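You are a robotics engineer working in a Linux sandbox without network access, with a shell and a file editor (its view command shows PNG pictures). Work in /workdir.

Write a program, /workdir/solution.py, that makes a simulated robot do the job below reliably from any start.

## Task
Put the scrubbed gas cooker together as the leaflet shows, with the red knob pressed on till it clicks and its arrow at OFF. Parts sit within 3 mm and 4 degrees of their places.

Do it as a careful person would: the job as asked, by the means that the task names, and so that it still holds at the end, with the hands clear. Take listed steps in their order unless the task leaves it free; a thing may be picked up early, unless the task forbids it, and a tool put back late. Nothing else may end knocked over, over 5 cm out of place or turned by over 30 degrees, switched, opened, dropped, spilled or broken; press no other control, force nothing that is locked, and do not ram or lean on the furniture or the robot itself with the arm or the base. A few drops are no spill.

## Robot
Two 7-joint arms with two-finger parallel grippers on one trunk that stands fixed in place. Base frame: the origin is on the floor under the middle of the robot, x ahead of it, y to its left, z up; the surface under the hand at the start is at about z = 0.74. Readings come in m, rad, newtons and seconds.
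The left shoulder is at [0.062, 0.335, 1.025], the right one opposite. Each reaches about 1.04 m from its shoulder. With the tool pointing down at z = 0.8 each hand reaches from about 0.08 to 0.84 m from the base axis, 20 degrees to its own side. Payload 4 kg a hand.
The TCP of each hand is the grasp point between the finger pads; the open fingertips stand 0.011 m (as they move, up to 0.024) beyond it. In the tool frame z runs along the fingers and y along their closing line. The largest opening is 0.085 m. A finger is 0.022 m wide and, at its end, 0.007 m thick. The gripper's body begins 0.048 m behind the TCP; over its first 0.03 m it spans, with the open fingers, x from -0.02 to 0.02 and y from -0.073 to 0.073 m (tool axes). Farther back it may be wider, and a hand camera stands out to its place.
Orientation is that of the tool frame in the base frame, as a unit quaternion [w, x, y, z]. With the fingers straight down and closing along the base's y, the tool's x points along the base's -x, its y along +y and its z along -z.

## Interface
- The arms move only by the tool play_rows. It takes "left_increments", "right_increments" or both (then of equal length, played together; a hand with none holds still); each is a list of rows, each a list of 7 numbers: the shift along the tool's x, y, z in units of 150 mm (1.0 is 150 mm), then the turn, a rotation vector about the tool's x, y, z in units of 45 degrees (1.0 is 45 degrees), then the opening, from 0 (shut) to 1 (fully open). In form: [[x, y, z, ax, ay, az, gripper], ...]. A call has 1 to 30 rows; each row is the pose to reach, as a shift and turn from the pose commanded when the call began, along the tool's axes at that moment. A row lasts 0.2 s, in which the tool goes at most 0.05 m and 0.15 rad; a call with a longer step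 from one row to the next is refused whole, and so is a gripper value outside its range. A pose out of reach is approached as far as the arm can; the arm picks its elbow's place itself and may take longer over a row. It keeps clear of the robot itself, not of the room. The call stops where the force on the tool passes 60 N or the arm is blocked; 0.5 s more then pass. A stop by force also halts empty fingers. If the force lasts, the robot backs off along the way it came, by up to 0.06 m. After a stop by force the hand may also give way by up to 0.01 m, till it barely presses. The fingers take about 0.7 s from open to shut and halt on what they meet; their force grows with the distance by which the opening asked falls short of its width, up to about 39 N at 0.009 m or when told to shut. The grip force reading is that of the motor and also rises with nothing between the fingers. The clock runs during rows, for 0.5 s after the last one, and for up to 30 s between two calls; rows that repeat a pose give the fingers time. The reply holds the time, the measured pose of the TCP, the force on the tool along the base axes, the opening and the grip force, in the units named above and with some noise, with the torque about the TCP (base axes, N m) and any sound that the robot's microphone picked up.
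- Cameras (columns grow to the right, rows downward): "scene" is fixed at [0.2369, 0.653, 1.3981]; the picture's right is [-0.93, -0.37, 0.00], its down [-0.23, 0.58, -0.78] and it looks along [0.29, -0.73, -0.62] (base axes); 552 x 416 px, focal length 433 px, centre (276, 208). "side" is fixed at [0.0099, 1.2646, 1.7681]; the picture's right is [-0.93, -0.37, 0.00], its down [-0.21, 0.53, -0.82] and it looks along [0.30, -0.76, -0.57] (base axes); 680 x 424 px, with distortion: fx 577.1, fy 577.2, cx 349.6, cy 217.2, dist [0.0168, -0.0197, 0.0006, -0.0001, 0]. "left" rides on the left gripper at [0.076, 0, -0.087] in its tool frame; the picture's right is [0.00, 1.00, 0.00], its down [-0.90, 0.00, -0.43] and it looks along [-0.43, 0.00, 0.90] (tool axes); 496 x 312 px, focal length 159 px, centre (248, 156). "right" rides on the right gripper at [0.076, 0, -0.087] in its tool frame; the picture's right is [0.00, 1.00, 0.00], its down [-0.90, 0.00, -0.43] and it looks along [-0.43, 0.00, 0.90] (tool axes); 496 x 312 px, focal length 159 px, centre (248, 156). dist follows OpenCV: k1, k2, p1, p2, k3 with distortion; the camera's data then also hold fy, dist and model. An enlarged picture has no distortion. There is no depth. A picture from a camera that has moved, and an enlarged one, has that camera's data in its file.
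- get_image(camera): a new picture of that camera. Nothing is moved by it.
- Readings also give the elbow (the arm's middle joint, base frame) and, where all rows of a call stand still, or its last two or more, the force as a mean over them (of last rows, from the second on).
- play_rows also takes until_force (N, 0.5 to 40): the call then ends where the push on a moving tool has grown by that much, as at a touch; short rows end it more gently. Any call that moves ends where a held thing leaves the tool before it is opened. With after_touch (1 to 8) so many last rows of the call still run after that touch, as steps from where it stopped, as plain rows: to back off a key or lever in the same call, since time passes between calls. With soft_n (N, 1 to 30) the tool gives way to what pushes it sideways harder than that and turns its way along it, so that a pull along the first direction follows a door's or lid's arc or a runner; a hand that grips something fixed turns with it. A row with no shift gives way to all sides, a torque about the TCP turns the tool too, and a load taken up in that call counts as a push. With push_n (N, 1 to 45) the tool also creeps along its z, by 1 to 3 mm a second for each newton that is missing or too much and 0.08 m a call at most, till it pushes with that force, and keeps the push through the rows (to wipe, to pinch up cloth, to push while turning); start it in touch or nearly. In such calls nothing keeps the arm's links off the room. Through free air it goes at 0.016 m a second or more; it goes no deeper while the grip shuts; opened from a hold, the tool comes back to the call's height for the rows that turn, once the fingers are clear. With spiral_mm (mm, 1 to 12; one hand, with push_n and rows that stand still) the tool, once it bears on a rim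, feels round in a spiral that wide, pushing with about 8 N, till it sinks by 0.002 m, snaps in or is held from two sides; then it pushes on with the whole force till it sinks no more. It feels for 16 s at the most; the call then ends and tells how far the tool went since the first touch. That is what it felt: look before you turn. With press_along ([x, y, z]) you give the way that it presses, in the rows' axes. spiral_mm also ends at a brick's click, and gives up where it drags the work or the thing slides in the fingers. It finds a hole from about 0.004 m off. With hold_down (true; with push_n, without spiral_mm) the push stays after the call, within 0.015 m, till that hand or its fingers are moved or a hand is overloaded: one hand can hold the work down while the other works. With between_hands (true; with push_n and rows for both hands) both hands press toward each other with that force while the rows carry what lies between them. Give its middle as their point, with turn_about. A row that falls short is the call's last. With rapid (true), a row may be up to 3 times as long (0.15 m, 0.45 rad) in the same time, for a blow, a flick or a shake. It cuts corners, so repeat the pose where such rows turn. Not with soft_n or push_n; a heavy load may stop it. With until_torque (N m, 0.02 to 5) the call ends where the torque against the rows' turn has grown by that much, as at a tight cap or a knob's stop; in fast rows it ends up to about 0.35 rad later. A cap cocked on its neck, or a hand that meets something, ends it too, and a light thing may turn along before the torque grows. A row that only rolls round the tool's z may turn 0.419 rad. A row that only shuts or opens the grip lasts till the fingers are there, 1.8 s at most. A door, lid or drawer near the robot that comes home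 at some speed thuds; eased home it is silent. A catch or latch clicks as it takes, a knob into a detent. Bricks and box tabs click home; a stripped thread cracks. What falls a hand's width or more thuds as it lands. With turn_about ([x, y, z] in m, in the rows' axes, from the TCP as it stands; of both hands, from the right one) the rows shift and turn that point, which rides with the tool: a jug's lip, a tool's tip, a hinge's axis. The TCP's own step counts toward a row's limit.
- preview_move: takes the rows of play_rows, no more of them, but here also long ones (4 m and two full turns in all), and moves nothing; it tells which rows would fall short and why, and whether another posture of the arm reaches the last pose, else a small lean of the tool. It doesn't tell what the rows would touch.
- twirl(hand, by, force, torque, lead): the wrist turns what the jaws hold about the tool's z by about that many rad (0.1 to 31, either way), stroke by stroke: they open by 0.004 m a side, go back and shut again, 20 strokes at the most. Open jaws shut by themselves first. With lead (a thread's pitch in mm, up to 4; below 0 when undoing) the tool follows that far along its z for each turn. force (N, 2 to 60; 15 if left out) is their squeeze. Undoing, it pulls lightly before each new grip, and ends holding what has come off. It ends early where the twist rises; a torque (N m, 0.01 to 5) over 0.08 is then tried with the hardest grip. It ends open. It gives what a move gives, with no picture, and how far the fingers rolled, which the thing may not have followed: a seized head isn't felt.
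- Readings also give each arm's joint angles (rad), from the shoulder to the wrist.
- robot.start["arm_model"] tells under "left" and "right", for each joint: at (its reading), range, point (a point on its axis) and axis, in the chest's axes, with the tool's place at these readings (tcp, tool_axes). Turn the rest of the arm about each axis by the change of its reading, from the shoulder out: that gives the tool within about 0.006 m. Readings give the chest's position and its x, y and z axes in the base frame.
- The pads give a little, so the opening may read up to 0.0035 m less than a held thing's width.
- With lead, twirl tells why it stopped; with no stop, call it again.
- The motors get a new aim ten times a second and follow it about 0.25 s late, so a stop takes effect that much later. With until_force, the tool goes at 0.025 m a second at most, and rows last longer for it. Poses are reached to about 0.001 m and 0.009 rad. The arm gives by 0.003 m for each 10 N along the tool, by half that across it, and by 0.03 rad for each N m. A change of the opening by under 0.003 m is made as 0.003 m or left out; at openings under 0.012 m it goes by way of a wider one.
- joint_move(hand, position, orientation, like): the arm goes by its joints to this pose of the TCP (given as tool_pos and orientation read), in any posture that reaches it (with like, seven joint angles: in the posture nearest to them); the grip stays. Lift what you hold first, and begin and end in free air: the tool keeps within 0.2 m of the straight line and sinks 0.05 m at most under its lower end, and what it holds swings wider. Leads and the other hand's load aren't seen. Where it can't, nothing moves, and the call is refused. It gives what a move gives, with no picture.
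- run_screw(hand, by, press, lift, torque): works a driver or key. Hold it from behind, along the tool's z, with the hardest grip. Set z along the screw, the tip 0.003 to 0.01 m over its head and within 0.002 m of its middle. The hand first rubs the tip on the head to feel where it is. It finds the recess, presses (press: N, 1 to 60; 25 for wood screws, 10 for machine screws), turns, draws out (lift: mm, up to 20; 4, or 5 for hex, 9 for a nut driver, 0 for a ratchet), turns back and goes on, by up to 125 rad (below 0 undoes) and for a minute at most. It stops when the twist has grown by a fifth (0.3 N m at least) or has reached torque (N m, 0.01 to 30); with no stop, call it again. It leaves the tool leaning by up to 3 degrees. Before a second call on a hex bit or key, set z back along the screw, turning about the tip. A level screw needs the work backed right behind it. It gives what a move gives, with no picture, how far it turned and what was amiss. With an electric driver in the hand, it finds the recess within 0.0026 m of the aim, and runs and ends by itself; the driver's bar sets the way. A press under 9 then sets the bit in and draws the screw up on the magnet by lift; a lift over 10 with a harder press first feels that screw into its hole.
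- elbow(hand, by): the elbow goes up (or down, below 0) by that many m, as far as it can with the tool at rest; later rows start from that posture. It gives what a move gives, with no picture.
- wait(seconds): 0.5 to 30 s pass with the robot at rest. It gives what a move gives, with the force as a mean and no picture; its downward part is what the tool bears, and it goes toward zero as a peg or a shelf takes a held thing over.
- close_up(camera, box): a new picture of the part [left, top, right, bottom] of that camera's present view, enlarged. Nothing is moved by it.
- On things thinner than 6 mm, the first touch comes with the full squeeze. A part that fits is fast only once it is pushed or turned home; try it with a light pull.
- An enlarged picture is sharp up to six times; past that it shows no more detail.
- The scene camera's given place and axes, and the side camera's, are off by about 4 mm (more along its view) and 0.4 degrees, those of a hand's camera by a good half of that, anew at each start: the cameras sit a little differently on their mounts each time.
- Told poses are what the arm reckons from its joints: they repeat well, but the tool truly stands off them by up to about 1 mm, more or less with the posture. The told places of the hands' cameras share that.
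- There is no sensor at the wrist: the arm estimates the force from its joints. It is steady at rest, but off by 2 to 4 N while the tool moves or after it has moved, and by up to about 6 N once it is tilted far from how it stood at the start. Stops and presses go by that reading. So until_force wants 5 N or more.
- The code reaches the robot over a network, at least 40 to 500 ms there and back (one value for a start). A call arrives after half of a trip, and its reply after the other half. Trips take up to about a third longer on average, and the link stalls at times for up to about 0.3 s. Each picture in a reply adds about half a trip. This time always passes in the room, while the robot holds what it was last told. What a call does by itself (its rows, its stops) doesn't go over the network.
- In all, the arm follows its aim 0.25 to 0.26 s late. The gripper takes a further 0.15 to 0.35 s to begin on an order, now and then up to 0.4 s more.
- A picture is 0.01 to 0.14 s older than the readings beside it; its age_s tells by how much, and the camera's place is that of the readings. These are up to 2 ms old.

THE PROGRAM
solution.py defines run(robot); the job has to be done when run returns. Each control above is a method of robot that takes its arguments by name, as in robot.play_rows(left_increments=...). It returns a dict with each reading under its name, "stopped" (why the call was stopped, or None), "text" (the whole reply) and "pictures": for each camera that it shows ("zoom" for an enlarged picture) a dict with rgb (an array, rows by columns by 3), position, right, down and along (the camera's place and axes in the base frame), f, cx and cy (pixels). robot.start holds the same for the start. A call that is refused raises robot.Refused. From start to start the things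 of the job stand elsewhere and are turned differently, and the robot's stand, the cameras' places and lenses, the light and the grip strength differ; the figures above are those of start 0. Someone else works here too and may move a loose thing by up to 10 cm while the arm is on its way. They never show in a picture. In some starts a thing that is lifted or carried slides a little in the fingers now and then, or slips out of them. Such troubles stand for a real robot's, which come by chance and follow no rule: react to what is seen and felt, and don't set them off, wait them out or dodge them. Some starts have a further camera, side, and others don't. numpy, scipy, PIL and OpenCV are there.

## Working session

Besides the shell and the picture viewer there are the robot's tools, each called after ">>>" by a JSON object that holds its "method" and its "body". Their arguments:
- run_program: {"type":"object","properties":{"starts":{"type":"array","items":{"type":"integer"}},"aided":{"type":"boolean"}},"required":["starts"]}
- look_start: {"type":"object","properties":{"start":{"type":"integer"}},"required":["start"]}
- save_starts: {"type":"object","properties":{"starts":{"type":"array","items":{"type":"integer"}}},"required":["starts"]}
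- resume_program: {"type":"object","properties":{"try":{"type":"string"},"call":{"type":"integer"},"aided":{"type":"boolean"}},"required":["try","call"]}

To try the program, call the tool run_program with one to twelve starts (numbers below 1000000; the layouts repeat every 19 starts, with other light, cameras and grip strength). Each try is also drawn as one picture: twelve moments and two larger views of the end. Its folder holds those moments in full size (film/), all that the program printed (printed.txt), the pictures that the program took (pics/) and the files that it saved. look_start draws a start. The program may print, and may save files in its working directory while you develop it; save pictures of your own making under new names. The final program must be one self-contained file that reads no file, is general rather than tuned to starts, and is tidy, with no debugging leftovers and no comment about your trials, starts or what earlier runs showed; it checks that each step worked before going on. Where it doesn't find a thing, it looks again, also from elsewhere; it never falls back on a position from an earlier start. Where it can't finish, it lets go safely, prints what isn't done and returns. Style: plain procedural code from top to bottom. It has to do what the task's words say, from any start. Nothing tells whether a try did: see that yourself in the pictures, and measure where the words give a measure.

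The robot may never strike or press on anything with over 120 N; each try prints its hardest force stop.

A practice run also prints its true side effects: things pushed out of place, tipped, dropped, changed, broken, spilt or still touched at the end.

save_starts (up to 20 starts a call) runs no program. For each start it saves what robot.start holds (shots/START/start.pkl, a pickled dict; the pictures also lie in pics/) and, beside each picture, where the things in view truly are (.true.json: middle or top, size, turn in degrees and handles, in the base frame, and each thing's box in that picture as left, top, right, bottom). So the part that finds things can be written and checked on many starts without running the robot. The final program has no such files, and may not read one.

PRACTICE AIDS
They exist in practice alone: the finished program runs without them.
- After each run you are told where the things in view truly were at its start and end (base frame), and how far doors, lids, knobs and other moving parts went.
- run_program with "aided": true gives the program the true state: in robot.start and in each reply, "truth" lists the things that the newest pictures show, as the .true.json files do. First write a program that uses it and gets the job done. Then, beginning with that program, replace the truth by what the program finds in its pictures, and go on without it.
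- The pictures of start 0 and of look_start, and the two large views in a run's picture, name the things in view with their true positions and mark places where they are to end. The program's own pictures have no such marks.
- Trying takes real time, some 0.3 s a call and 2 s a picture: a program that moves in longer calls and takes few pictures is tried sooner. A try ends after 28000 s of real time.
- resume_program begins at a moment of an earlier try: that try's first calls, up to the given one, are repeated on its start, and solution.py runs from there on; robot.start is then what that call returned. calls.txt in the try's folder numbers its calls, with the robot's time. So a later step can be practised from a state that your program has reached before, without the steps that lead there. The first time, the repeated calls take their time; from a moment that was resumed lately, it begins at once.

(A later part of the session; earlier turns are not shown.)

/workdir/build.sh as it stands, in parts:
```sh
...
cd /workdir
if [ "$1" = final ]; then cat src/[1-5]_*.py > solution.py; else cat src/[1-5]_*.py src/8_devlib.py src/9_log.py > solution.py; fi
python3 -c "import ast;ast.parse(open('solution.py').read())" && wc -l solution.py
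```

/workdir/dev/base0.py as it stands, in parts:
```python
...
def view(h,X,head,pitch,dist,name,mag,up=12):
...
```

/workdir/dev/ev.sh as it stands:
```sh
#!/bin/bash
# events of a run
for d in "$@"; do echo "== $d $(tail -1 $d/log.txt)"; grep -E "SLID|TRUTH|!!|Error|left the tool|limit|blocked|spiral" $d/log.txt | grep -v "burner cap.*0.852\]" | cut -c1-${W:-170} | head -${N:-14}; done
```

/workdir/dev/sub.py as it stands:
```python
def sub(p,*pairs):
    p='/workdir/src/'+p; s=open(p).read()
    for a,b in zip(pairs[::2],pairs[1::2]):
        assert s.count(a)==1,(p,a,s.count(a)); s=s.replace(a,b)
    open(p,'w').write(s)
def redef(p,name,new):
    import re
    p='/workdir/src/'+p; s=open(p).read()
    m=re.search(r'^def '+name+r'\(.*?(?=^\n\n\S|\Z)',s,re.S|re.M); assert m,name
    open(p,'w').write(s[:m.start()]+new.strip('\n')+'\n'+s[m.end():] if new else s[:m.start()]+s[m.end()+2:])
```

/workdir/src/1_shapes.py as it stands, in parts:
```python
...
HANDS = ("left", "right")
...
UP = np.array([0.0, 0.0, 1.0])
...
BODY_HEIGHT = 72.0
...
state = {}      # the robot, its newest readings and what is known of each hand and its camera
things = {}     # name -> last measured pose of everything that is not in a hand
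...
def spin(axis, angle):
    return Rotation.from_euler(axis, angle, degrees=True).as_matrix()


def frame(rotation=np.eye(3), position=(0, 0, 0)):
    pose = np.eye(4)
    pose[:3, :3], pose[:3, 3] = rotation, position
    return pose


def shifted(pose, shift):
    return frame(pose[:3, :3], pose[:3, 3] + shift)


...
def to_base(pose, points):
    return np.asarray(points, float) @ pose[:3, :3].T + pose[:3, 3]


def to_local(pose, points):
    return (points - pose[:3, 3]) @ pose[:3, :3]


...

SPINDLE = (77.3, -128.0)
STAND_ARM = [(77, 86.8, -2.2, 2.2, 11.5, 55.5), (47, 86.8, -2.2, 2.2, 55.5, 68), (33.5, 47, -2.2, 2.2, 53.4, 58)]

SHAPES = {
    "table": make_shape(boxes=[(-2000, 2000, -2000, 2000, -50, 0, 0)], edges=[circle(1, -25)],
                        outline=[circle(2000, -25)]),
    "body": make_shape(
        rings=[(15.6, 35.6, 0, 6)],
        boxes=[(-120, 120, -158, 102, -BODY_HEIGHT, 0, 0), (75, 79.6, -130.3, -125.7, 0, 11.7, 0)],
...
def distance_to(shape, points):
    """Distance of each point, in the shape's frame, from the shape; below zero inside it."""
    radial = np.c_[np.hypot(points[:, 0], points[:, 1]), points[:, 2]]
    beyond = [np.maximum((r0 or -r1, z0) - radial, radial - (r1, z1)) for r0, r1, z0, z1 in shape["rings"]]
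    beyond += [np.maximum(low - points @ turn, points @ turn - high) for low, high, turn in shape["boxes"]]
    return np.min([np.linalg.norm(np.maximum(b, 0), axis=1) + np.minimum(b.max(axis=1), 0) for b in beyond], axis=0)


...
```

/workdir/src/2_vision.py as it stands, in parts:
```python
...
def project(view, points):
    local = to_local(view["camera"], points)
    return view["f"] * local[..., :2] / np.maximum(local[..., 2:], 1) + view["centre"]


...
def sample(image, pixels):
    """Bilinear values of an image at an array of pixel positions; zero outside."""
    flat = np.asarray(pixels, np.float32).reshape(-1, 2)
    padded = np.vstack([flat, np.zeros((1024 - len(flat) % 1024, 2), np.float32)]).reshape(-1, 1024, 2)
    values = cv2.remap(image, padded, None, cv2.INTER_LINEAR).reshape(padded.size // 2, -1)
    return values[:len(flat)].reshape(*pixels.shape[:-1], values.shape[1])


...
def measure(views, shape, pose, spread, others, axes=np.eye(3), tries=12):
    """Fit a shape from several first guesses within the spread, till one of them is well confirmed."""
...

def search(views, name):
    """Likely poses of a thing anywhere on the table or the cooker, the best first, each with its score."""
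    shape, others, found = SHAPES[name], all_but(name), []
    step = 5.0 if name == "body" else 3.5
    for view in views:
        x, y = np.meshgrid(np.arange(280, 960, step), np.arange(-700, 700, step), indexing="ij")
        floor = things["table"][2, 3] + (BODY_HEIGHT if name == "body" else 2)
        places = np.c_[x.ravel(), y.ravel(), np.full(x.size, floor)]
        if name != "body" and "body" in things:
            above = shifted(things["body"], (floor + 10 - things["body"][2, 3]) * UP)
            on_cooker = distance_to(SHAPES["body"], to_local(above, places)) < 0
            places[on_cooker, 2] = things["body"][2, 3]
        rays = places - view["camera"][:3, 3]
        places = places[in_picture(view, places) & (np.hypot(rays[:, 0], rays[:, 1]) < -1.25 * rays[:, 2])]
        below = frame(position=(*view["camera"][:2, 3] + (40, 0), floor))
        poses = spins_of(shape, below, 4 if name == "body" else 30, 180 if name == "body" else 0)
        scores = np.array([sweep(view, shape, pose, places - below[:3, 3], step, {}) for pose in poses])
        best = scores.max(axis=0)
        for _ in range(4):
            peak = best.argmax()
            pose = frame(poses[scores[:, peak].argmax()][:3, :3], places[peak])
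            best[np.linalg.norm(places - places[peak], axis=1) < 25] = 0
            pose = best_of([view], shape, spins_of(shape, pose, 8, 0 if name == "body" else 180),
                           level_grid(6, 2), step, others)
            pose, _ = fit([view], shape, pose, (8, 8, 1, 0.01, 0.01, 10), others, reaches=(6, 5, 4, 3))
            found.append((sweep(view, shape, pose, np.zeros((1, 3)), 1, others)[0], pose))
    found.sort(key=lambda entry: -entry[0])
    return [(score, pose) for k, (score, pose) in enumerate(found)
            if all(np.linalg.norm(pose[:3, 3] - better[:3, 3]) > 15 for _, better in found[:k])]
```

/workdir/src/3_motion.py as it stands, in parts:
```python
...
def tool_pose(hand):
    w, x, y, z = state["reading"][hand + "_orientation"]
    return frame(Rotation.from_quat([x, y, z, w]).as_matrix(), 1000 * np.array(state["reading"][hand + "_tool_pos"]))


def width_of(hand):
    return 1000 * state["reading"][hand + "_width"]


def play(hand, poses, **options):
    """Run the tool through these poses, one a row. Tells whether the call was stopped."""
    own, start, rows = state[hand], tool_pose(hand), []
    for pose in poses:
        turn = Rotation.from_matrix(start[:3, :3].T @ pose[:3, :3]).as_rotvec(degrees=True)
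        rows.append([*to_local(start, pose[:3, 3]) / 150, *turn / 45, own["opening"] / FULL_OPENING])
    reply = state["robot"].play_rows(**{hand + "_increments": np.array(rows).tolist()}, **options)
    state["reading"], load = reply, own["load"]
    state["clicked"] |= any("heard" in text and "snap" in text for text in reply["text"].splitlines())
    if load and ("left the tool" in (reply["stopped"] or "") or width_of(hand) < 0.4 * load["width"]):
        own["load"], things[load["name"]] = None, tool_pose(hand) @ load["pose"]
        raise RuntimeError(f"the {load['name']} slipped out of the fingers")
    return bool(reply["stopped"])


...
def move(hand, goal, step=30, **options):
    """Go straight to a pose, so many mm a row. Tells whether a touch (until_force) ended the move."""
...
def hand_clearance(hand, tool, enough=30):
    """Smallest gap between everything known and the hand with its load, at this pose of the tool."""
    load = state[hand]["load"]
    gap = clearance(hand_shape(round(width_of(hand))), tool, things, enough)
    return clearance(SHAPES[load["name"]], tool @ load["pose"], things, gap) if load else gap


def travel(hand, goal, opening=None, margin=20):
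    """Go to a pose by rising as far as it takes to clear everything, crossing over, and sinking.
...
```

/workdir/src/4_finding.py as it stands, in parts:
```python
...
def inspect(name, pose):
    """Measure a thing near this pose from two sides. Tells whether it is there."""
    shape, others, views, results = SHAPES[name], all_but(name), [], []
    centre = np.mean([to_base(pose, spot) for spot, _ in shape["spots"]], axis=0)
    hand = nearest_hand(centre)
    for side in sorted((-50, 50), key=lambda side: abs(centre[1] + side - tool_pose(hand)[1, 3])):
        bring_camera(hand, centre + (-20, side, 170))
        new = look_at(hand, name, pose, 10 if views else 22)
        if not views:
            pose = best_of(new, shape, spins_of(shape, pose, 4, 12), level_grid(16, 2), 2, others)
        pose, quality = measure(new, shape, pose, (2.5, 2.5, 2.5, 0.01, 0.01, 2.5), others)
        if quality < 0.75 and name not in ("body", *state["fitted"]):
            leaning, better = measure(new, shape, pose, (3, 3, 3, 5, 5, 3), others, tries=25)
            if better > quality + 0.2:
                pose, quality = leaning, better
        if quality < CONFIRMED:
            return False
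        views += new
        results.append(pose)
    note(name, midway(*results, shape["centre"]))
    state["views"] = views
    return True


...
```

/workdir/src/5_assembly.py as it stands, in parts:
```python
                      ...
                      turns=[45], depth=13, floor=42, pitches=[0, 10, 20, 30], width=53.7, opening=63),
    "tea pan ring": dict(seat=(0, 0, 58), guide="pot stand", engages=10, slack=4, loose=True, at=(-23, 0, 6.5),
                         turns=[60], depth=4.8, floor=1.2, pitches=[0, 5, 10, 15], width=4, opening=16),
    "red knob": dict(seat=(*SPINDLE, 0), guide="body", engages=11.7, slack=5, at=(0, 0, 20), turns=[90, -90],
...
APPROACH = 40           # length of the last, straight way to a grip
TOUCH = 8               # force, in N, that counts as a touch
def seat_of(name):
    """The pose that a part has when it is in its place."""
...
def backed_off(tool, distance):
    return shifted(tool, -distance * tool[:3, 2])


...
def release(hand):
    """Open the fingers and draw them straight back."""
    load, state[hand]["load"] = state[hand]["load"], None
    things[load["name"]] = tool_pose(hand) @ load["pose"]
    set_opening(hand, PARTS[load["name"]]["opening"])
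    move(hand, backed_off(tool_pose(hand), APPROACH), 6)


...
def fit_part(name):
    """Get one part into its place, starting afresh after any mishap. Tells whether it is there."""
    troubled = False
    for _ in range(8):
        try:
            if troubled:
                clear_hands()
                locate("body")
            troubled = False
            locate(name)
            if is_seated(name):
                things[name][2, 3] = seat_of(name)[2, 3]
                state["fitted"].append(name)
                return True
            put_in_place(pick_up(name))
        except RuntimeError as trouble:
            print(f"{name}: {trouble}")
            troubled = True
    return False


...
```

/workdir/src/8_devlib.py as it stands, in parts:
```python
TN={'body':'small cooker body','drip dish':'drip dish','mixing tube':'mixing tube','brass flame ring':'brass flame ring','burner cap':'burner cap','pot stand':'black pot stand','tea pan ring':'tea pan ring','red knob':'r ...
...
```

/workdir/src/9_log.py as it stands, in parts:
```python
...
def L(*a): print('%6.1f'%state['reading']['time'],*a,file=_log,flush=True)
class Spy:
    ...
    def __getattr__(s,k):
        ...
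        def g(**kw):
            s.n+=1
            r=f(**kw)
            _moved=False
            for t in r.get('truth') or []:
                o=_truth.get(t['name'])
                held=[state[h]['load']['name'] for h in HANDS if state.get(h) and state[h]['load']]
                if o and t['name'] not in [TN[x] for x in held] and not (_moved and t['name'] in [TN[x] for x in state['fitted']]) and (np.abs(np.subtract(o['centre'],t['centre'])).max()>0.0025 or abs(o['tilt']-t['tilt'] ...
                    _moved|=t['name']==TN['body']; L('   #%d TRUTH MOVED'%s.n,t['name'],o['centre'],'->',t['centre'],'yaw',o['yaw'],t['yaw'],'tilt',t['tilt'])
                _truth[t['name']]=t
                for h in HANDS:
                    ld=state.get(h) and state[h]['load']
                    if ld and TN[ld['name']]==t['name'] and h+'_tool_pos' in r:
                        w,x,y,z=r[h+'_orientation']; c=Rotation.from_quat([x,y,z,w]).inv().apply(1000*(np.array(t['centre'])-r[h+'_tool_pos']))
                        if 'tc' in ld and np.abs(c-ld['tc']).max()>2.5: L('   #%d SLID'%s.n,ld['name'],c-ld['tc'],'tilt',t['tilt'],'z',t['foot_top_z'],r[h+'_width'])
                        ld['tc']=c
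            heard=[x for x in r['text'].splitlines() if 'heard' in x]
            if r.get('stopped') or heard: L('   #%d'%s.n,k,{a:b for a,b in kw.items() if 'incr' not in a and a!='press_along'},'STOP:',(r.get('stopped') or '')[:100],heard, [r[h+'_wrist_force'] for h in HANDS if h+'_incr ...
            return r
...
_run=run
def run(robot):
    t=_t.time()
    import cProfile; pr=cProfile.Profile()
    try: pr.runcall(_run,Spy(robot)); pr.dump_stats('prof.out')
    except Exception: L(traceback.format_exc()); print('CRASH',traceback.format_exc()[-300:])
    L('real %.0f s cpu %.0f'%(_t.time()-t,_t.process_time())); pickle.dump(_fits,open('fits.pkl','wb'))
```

>>> {"method": "run_program", "body": {"starts": [1,2,3,17], "aided": true}}

```text
start 1: the program ran to its end; ended at 364 s after 264 calls; force stops 0; side effects: none; picture: runs/014_start1/film.png
truly, at the start (base frame, m): small cooker body middle [0.65, -0.026, 0.782], turned -86.0 degrees; drip dish middle [0.72, -0.275, 0.751], turned -90.0 degrees; mixing tube middle [0.665, -0.41, 0.772], turned -90.0 degrees; brass flame ring middle [0.416, -0.296, 0.749], turned -34.0 degrees; burner cap middle [0.591, -0.255, 0.752], turned -90.0 degrees; black pot stand middle [0.673, 0.246, 0.778], turned -96.0 degrees; tea pan ring middle [0.59, 0.391, 0.749], turned -96.0 degrees; red flame knob middle [0.544, 0.268, 0.757], turned -26.0 degrees; right cooker tray middle [0.685, -0.325, 0.745], turned -90.0 degrees; left cooker tray middle [0.65, 0.296, 0.745], turned -96.0 degrees
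truly, at the end (base frame, m): small cooker body middle [0.65, -0.026, 0.782], turned -86.0 degrees; drip dish middle [0.666, -0.024, 0.819], turned -119.0 degrees; mixing tube middle [0.666, -0.025, 0.81], turned -56.0 degrees; brass flame ring middle [0.666, -0.025, 0.842], turned -61.0 degrees; burner cap middle [0.666, -0.025, 0.852], turned -59.0 degrees; black pot stand middle [0.666, -0.026, 0.846], turned -86.0 degrees; tea pan ring middle [0.665, -0.025, 0.875], turned 153.0 degrees; red flame knob middle [0.544, -0.111, 0.825], turned -86.0 degrees; left cooker tray middle [0.65, 0.296, 0.745], turned -96.0 degrees; right cooker tray middle [0.685, -0.325, 0.745], turned -90.0 degrees
tea pan ring: the fingers met something beside the tea pan ring
The cooker is assembled.

start 2: the program ran to its end; ended at 401 s after 258 calls; force stops 0; side effects: none; picture: runs/014_start2/film.png
truly, at the start (base frame, m): small cooker body middle [0.648, 0.094, 0.782], turned -87.0 degrees; drip dish middle [0.713, -0.187, 0.751], turned -91.0 degrees; mixing tube middle [0.656, -0.321, 0.772], turned -91.0 degrees; brass flame ring middle [0.392, -0.216, 0.749], turned 103.0 degrees; burner cap middle [0.585, -0.165, 0.752], turned -91.0 degrees; black pot stand middle [0.693, 0.375, 0.778], turned -89.0 degrees; tea pan ring middle [0.593, 0.51, 0.749], turned -89.0 degrees; red flame knob middle [0.562, 0.381, 0.757], turned -19.0 degrees; right cooker tray middle [0.678, -0.236, 0.745], turned -91.0 degrees
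truly, at the end (base frame, m): small cooker body middle [0.648, 0.094, 0.782], turned -87.0 degrees; drip dish middle [0.664, 0.095, 0.819], turned -103.0 degrees; mixing tube middle [0.664, 0.095, 0.81], turned -52.0 degrees; brass flame ring middle [0.665, 0.095, 0.842], turned -167.0 degrees; burner cap middle [0.665, 0.094, 0.852], turned -84.0 degrees; black pot stand middle [0.664, 0.094, 0.846], turned -87.0 degrees; tea pan ring middle [0.664, 0.094, 0.875], turned -88.0 degrees; red flame knob middle [0.54, 0.012, 0.825], turned -87.0 degrees; left cooker tray middle [0.664, 0.423, 0.745], turned -89.0 degrees; right cooker tray middle [0.678, -0.236, 0.745], turned -91.0 degrees
The cooker is assembled.

start 3: the program ran to its end; ended at 419 s after 275 calls; force stops 0; side effects: none; picture: runs/014_start3/film.png
truly, at the start (base frame, m): small cooker body middle [0.694, 0.035, 0.782], turned -94.0 degrees; drip dish middle [0.77, -0.225, 0.751], turned -90.0 degrees; mixing tube middle [0.715, -0.36, 0.772], turned -90.0 degrees; brass flame ring middle [0.536, -0.224, 0.749], turned -85.0 degrees; burner cap middle [0.641, -0.205, 0.752], turned -90.0 degrees; black pot stand middle [0.743, 0.322, 0.778], turned -80.0 degrees; tea pan ring middle [0.623, 0.439, 0.749], turned -80.0 degrees; red flame knob middle [0.613, 0.307, 0.757], turned -10.0 degrees; right cooker tray middle [0.735, -0.275, 0.745], turned -90.0 degrees
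truly, at the end (base frame, m): small cooker body middle [0.694, 0.035, 0.782], turned -94.0 degrees; drip dish middle [0.711, 0.035, 0.819], turned -76.0 degrees; mixing tube middle [0.711, 0.034, 0.81], turned -64.0 degrees; brass flame ring middle [0.711, 0.034, 0.842], turned -60.0 degrees; burner cap middle [0.711, 0.033, 0.852], turned -52.0 degrees; black pot stand middle [0.711, 0.033, 0.846], turned -94.0 degrees; tea pan ring middle [0.71, 0.034, 0.875], turned -95.0 degrees; red flame knob middle [0.577, -0.034, 0.825], turned 85.0 degrees; left cooker tray middle [0.707, 0.364, 0.745], turned -80.0 degrees
brass flame ring: the brass flame ring is no longer where it was
The cooker is assembled.

start 17: the program ran to its end; ended at 696 s after 407 calls; force stops 0; side effects: none; picture: runs/014_start17/film.png
truly, at the start (base frame, m): small cooker body middle [0.708, -0.086, 0.782], turned 87.0 degrees; drip dish middle [0.82, -0.325, 0.751], turned -90.0 degrees; mixing tube middle [0.765, -0.46, 0.772], turned -90.0 degrees; brass flame ring middle [0.6, -0.41, 0.749], turned -58.0 degrees; burner cap middle [0.691, -0.305, 0.752], turned -90.0 degrees; black pot stand middle [0.804, 0.205, 0.778], turned -88.0 degrees; tea pan ring middle [0.702, 0.338, 0.749], turned -88.0 degrees; red flame knob middle [0.674, 0.209, 0.757], turned -18.0 degrees
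truly, at the end (base frame, m): small cooker body middle [0.708, -0.086, 0.782], turned 87.0 degrees; drip dish middle [0.693, -0.086, 0.819], turned -48.0 degrees; mixing tube middle [0.693, -0.085, 0.81], turned -48.0 degrees; brass flame ring middle [0.693, -0.085, 0.842], turned -2.0 degrees; burner cap middle [0.693, -0.084, 0.852], turned -50.0 degrees; black pot stand middle [0.479, 0.403, 0.811], turned 159.0 degrees; tea pan ring middle [0.702, 0.338, 0.749], turned -88.0 degrees; red flame knob middle [0.674, 0.209, 0.757], turned -18.0 degrees
pot stand: the pot stand slipped out of the fingers
pot stand: the pot stand was not found
pot stand: the pot stand was not found
pot stand: the pot stand was not found
pot stand: the pot stand was not found
pot stand: the pot stand was not found
pot stand: the pot stand was not found
pot stand: the left arm fell short of its goal
Not in place: pot stand, tea pan ring, red knob
```

```bash
cd /workdir; dev/ev.sh runs/014_start{1,2,3,17}; grep -E "red knob" runs/014_start3/log.txt | cut -c1-190; grep -A8 "plan_grip \['pot" runs/014_start17/log.txt | cut -c1-190;  grep -A5 "plan_grip \['tea" runs/014_start1/log.txt | cut -c1-190
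```

```text
== runs/014_start1  364.4 real 601 s cpu 43
  59.9    #26 TRUTH MOVED drip dish [0.72, -0.275, 0.751] -> [0.717, -0.277, 0.751] yaw -90.0 -93.0 tilt 0
 258.9 !! #185 pick_up the fingers met something beside the tea pan ring
== runs/014_start2  400.5 real 618 s cpu 47
 107.3    #50 TRUTH MOVED mixing tube [0.656, -0.321, 0.772] -> [0.71, -0.303, 0.772] yaw -91.0 -90.0 tilt 0
 240.8    #141 SLID burner cap [-1.   0.2  2.7] tilt 1 z [0.867, 0.884] 0.0391
 273.7    #166 SLID pot stand [-0.3 -0.   3.5] tilt 0 z [0.878, 0.947] 0.0539
 370.0    #238 SLID red knob [0.8 0.2 4.5] tilt 1 z [0.846, 0.873] 0.0099
== runs/014_start3  419.4 real 636 s cpu 48
  69.3    #28 TRUTH MOVED drip dish [0.77, -0.225, 0.751] -> [0.77, -0.221, 0.751] yaw -90.0 -87.0 tilt 0
 148.8    #84 TRUTH MOVED brass flame ring [0.536, -0.224, 0.749] -> [0.539, -0.172, 0.749] yaw -85.0 -86.0 tilt 0
 153.3 !! #85 pick_up the brass flame ring is no longer where it was
== runs/014_start17  696.3 real 950 s cpu 135
  80.3    #33 TRUTH MOVED drip dish [0.82, -0.325, 0.751] -> [0.82, -0.328, 0.751] yaw -90.0 -92.0 tilt 0
 261.7    #164 play_rows {} STOP: stopped in row 4 (left hand): the held thing left the tool; the commanded pose is now the measured o [] [[0.8, -1.8, -2.4]]
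 264.0 !! #164 pick_up the pot stand slipped out of the fingers
 264.0    #165 TRUTH MOVED black pot stand [0.808, 0.209, 0.778] -> [0.798, 0.218, 0.816] yaw -89.0 -89.0 tilt 0
 266.4    #166 TRUTH MOVED black pot stand [0.798, 0.218, 0.816] -> [0.799, 0.218, 0.826] yaw -89.0 -89.0 tilt 0
 268.1    #167 TRUTH MOVED black pot stand [0.799, 0.218, 0.826] -> [0.398, 0.488, 0.971] yaw -89.0 -45.0 tilt 4
 285.4    #177 TRUTH MOVED black pot stand [0.4, 0.487, 0.971] -> [0.486, 0.401, 0.812] yaw -45.0 160.0 tilt 113
 287.1    #178 TRUTH MOVED black pot stand [0.486, 0.401, 0.812] -> [0.479, 0.403, 0.811] yaw 160.0 159.0 tilt 107
 337.7 !! #204 locate the pot stand was not found
 402.4 !! #241 locate the pot stand was not found
 466.5 !! #277 locate the pot stand was not found
 529.1 !! #313 locate the pot stand was not found
 591.0 !! #348 locate the pot stand was not found
 650.6 !! #385 locate the pot stand was not found
  21.0 #9 search ['red knob'] [(0.53, array([614., 309., 742.]), 0), (0.09, array([ 280., -682.,  742.]), 0), (0.04, array([ 606., -690.,  742.]), 0)]
 369.3   fit#71 inspect left red knob q=0.79 [613.7 309.1 756.6] moved [-0.5  0.3  1.8] 0.9 tilt 0.0 err [ 0.7  2.1 -0.4] yaw 179.5 ttilt 0
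 371.1   fit#72 inspect left red knob q=0.74 [613.6 308.7 757. ] moved [-0.  -0.3  0.4] 0.4 tilt 0.0 err [0.6 1.7 0. ] yaw 179.9 ttilt 0
 371.1   fit#73 inspect left red knob q=0.74 [613.7 308.7 756.5] moved [ 0.1 -0.1 -0.5] 2.6 tilt 2.5 err [ 0.7  1.7 -0.5] yaw -179.4 ttilt 0
 371.1 #244 locate ['red knob'] 
 371.1 #244 is_seated ['red knob'] (False, array([ 35.3, 341.4, -67.7]), 'tilt 0.0')
 371.1 #244 plan_grip ['red knob'] ('left', 'heading -100 lean 0', 'clutter 0.00')
 377.2   fit#74 pick_up left red knob q=0.80 [613.3 308.5 756.8] moved [-0.3 -0.4 -0. ] 0.3 tilt 0.0 err [ 0.3  1.5 -0.2] yaw 180.0 ttilt 0
 386.4   fit#75 measure_load left red knob q=0.76 [613.8 308.8 775.1] moved [ 1.3 -0.2 -0.1] 1.0 tilt 0.9 err [-0.2  1.8  0.1] yaw 179.7 ttilt 0
 386.4 #254 pick_up ['red knob'] width 9.9 force 38.1
 394.0   fit#76 measure_load left red knob q=0.76 [578.2 -32.8 847.6] moved [ 0.7 -0.7  1.6] 2.5 tilt 2.4 err [1.2 1.2 1.6] yaw -179.5 ttilt 1
 395.6   fit#78 measure_load left red knob q=0.77 [576.9 -32.3 843. ] moved [-0.7  1.1 -2.5] 1.5 tilt 1.5 err [-0.1  1.7 -1. ] yaw -179.7 ttilt 2
 411.6   fit#79 inspect left red knob q=0.73 [578.3 -32.8 826.8] moved [ 0.3 -0.   2.3] 6.1 tilt 0.0 err [1.3 1.2 1.8] yaw 178.9 ttilt 0
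 411.6   fit#80 inspect left red knob q=0.76 [578.3 -32.8 826.5] moved [ 0.   0.1 -0.3] 1.1 tilt 0.4 err [1.3 1.2 1.5] yaw 179.9 ttilt 0
 414.0   fit#81 inspect left red knob q=0.73 [578.6 -32.7 826.3] moved [ 0.4  0.1 -0.5] 0.9 tilt 0.0 err [1.6 1.3 1.3] yaw 179.8 ttilt 0
 414.0   fit#82 inspect left red knob q=0.77 [578.6 -32.6 826.5] moved [-0.   0.1  0.2] 1.0 tilt 0.8 err [1.6 1.4 1.5] yaw -179.8 ttilt 0
 414.0 #273 locate ['red knob'] 
 414.0 #273 is_seated ['red knob'] (np.True_, array([0.5, 0. , 2.1]), 'tilt 0.0')
 250.5 #156 plan_grip ['pot stand'] ('left', 'heading -43 lean 20', 'clutter 0.00')
 253.4   fit#45 pick_up left pot stand q=0.95 [803.5 204.1 777.5] moved [ 0.3  0.5 -0. ] 0.0 tilt 0.0 err [-0.5 -0.9 -0.5] yaw -0.5 ttilt 0
 257.5 #161 settle ['left'] [ 0.4  0.1 -1.1]
 261.7   close: off [-0.5 -0.9 -0.3] [-2.1, 0.3, -1.3] -> [-0.6 -0.2  0. ] [-2.3, -0.8, -1.2]
 261.7    #164 play_rows {} STOP: stopped in row 4 (left hand): the held thing left the tool; the commanded pose is now the measured o [] [[0.8, -1.8, -2.4]]
 264.0 !! #164 pick_up the pot stand slipped out of the fingers
 264.0    #165 TRUTH MOVED black pot stand [0.808, 0.209, 0.778] -> [0.798, 0.218, 0.816] yaw -89.0 -89.0 tilt 0
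 266.4 #165 clear_hands [] 
 266.4    #166 TRUTH MOVED black pot stand [0.798, 0.218, 0.816] -> [0.799, 0.218, 0.826] yaw -89.0 -89.0 tilt 0
 253.5 #181 plan_grip ['tea pan ring'] ('left', 'heading -36 lean 10', 'clutter 0.00')
 255.6   fit#55 pick_up left tea pan ring q=0.97 [589.2 390.4 747.8] moved [-0.2  0.1  0.1] 0.2 tilt 0.0 err [-0.8 -0.6 -1.1] yaw -0.2 ttilt 0
 256.9 #184 settle ['left'] [0.3 0.3 0.1]
 256.9    #185 play_rows {'until_force': 8} STOP: stopped in row 7 (left hand): the force on the tool changed by as much as was asked; the commanded p [] [[0.6, -0.4, 1.2]]
 258.9 !! #185 pick_up the fingers met something beside the tea pan ring
 260.9 #186 clear_hands [] 
--
 280.0 #199 plan_grip ['tea pan ring'] ('left', 'heading 83 lean 10', 'clutter 0.00')
 283.6   fit#60 pick_up left tea pan ring q=0.97 [590.5 390.6 747.9] moved [0.4 0.9 0. ] 0.0 tilt 0.0 err [-0.5 -0.4 -1. ] yaw -0.5 ttilt 0
 285.6 #203 settle ['left'] [ 0.  -0.2  0.6]
 288.9   close: off [-0.6  0.2 -0. ] [1.1, 0.6, 0.8] -> [-0.4 -0.   0.3] [0.2, 0.8, 3.4]
 290.3   fit#61 measure_load left tea pan ring q=0.98 [590.7 389.5 765.8] moved [-0.1 -0.7 -0.1] 0.2 tilt 0.3 err [-0.3 -0.5 -1.1] yaw -0.4 ttilt 0
 290.3 #207 pick_up ['tea pan ring'] width 4.0 force 41.1
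```

View /workdir/runs/014_start17/film.png

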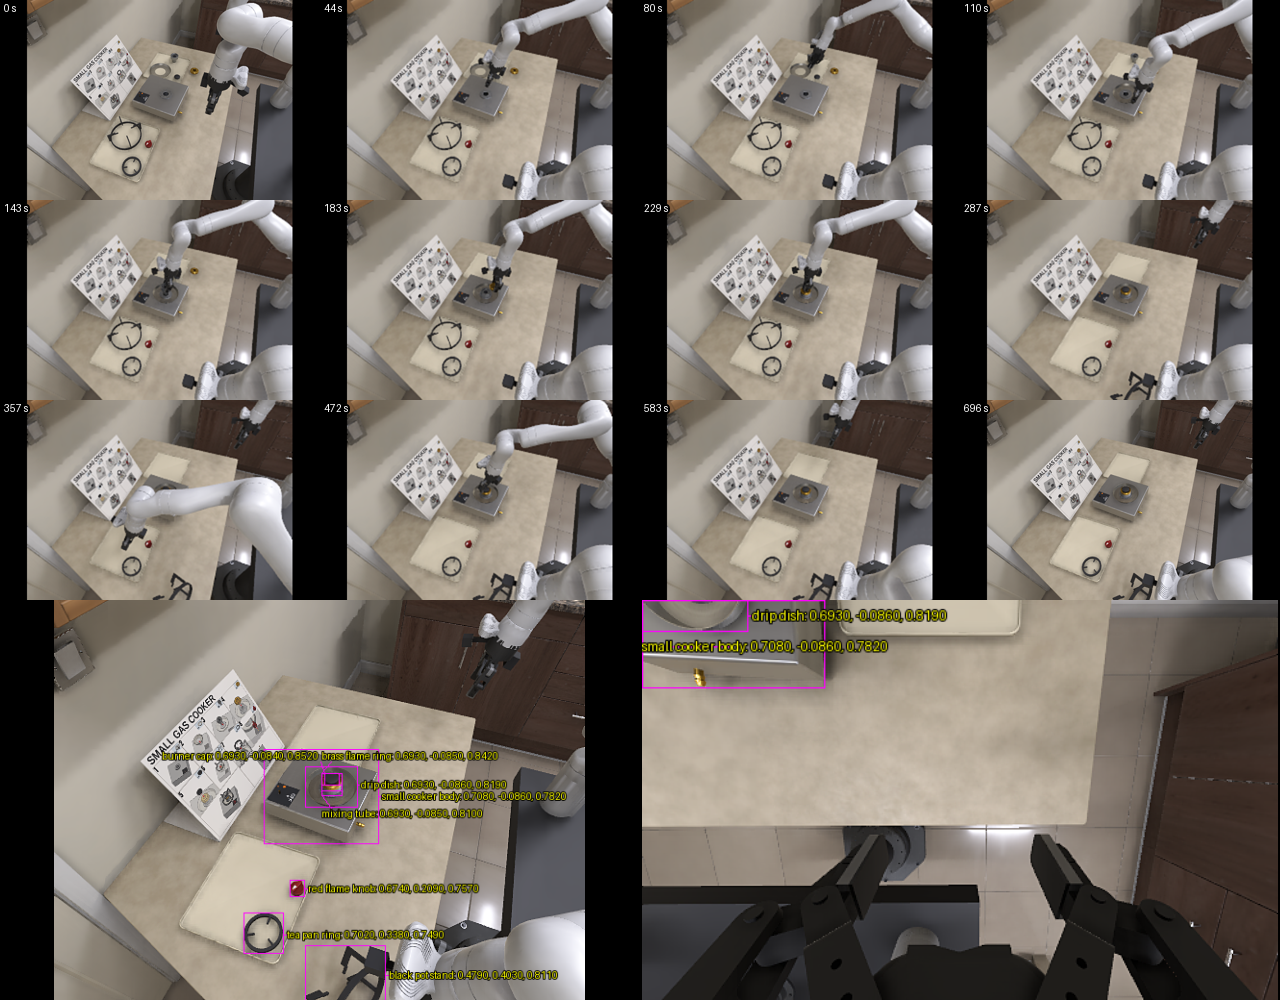

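```bash
cd /workdir && python3 - <<'E'
exec(open('/workdir/dev/sub.py').read())
sub('3_motion.py','''    if load and ("left the tool" in (reply["stopped"] or "") or width_of(hand) < 0.4 * load["width"]):
        own["load"], things[load["name"]] = None, tool_pose(hand) @ load["pose"]
        raise RuntimeError(f"the {load['name']} slipped out of the fingers")
''','''    if load and load["sure"] and ("left the tool" in (reply["stopped"] or "") or width_of(hand) < 0.6 * load["width"]):
        load["sure"] = False
        raise RuntimeError(f"the {load['name']} slipped in the fingers")
''')
sub('1_shapes.py','SPINDLE = (77.3, -128.0)\n','SPINDLE = (77.3, -128.0)\nARROW = [(0, y, 26) for y in (5, 7, 9)]\n')
sub('2_vision.py','''def search(views, name):''','''def arrow_ahead(view, pose):
    """The knob's pose, or that turned by half a turn, whichever has the white arrow where it shows."""
    return max((pose, pose @ frame(spin("z", 180))),
               key=lambda option: sample(view["image"], project(view, to_base(option, ARROW)))[:, 1:].sum())


def on_ground(places):
    """The points on the table or on the cooker's top that lie under these places."""
    places = np.c_[places[:, :2], np.full(len(places), things["table"][2, 3] + 2)]
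    if "body" in things:
        on_cooker = distance_to(SHAPES["body"], to_local(things["body"], places + 10 * UP)) < 0
        places[on_cooker, 2] = things["body"][2, 3]
    return places


def search(views, name):''',
'''        floor = things["table"][2, 3] + (BODY_HEIGHT if name == "body" else 2)
        places = np.c_[x.ravel(), y.ravel(), np.full(x.size, floor)]
        if name != "body" and "body" in things:
            above = shifted(things["body"], (floor + 10 - things["body"][2, 3]) * UP)
            on_cooker = distance_to(SHAPES["body"], to_local(above, places)) < 0
            places[on_cooker, 2] = things["body"][2, 3]
''','''        floor = things["table"][2, 3] + (BODY_HEIGHT if name == "body" else 2)
        places = np.c_[x.ravel(), y.ravel(), np.full(x.size, floor)]
        places = places if name == "body" else on_ground(places)
''')
sub('4_finding.py','''        if quality < 0.75 and name not in''','''        if name == "red knob":
            pose, quality = measure(new, shape, arrow_ahead(new[0], pose), (1, 1, 1, 0.01, 0.01, 2), others)
        if quality < 0.75 and name not in''')
sub('5_assembly.py','at=(-23, 0, 6.5)','at=(-21.5, 0, 6.5)','width=4, opening=16','width=4, opening=12.5')
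redef('5_assembly.py','clear_hands','''
def set_down(hand):
    """Put a held part back where it came from, giving it more room if it has shifted in the fingers."""
    load = state[hand]["load"]
    home = load["came from"] @ np.linalg.inv(load["pose"])
    if np.hypot(*(home - tool_pose(hand))[:2, 3]) > 25:
        room = 25 if load["sure"] else 25 + SHAPES[load["name"]]["radius"]
        move(hand, shifted(tool_pose(hand), room * UP), 8)
        travel(hand, shifted(home, room * UP), margin=room)
    move(hand, shifted(tool_pose(hand), (home[2, 3] - 3 - tool_pose(hand)[2, 3]) * UP), 3, until_force=TOUCH)
    release(hand)


def clear_hands():
    """Set down whatever is still held, note where anything fell, and lift both hands off the work."""
    state["reading"] = state["robot"].wait(seconds=1.5)
    for hand in HANDS:
        load = state[hand]["load"]
        if load and width_of(hand) > 1.5:
            set_down(hand)
        elif load:
            pose, state[hand]["load"] = tool_pose(hand) @ load["pose"], None
            pose[:3, 3] = on_ground(pose[None, :3, 3])[0]
            if np.hypot(*(pose - seat_of(load["name"]))[:2, 3]) < 8:
                pose[2, 3] = seat_of(load["name"])[2, 3]
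            things[load["name"]] = pose
        if hand_clearance(hand, tool_pose(hand)) < 20:
            move(hand, backed_off(tool_pose(hand), APPROACH), 6)
''')
sub('9_log.py',"    import cProfile; pr=cProfile.Profile()\n    try: pr.runcall(_run,Spy(robot)); pr.dump_stats('prof.out')\n","    try: _run(Spy(robot))\n",
"            heard=[x for","            if 'left the tool' in (r.get('stopped') or ''): L('   DROP',[(state[h]['load']['name'],r[h+'_tool_pos'],_truth[TN[state[h]['load']['name']]]) for h in HANDS if state[h]['load']])\n            heard=[x for")
sub('5_assembly.py','for _ in range(8):','for _ in range(6):')
E
./build.sh; sed -i 's/SLID|TRUTH/SLID|DROP|TRUTH/' dev/ev.sh; python3 -c "
import pstats; pstats.Stats('runs/014_start2/prof.out').sort_stats('cumtime').print_stats(22)" | cut -c1-130 | tail -26
```

```text
1223 solution.py

   ncalls  tottime  percall  cumtime  percall filename:lineno(function)
        1    0.000    0.000  618.002  618.002 solution.py:1076(run)
    90/52    0.003    0.000  589.948   11.345 solution.py:1168(g)
      258    0.043    0.000  551.107    2.136 solution.py:1126(g)
     2514  550.096    0.219  550.096    0.219 {built-in method select.select}
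        7    0.000    0.000  515.866   73.695 solution.py:1055(fit_part)
      178    0.032    0.000  456.972    2.567 solution.py:527(play)
      156    0.009    0.000  401.567    2.574 solution.py:550(move)
       68    0.003    0.000  265.499    3.904 solution.py:592(travel)
        7    0.000    0.000  255.391   36.484 solution.py:1024(put_in_place)
       17    0.001    0.000  171.139   10.067 solution.py:750(locate)
       18    0.004    0.000  165.510    9.195 solution.py:720(inspect)
       39    0.061    0.002  128.263    3.289 solution.py:670(bring_camera)
        7    0.001    0.000  120.935   17.276 solution.py:900(pick_up)
        7    0.000    0.000  108.009   15.430 solution.py:997(lower_into_seat)
        1    0.000    0.000   84.374   84.374 solution.py:764(survey)
       78    0.004    0.000   81.206    1.041 solution.py:277(look)
       64    0.001    0.000   68.028    1.063 solution.py:291(look_at)
       53    0.000    0.000   49.846    0.940 solution.py:1184(set_opening)
       53    0.000    0.000   49.841    0.940 solution.py:579(set_opening)
```

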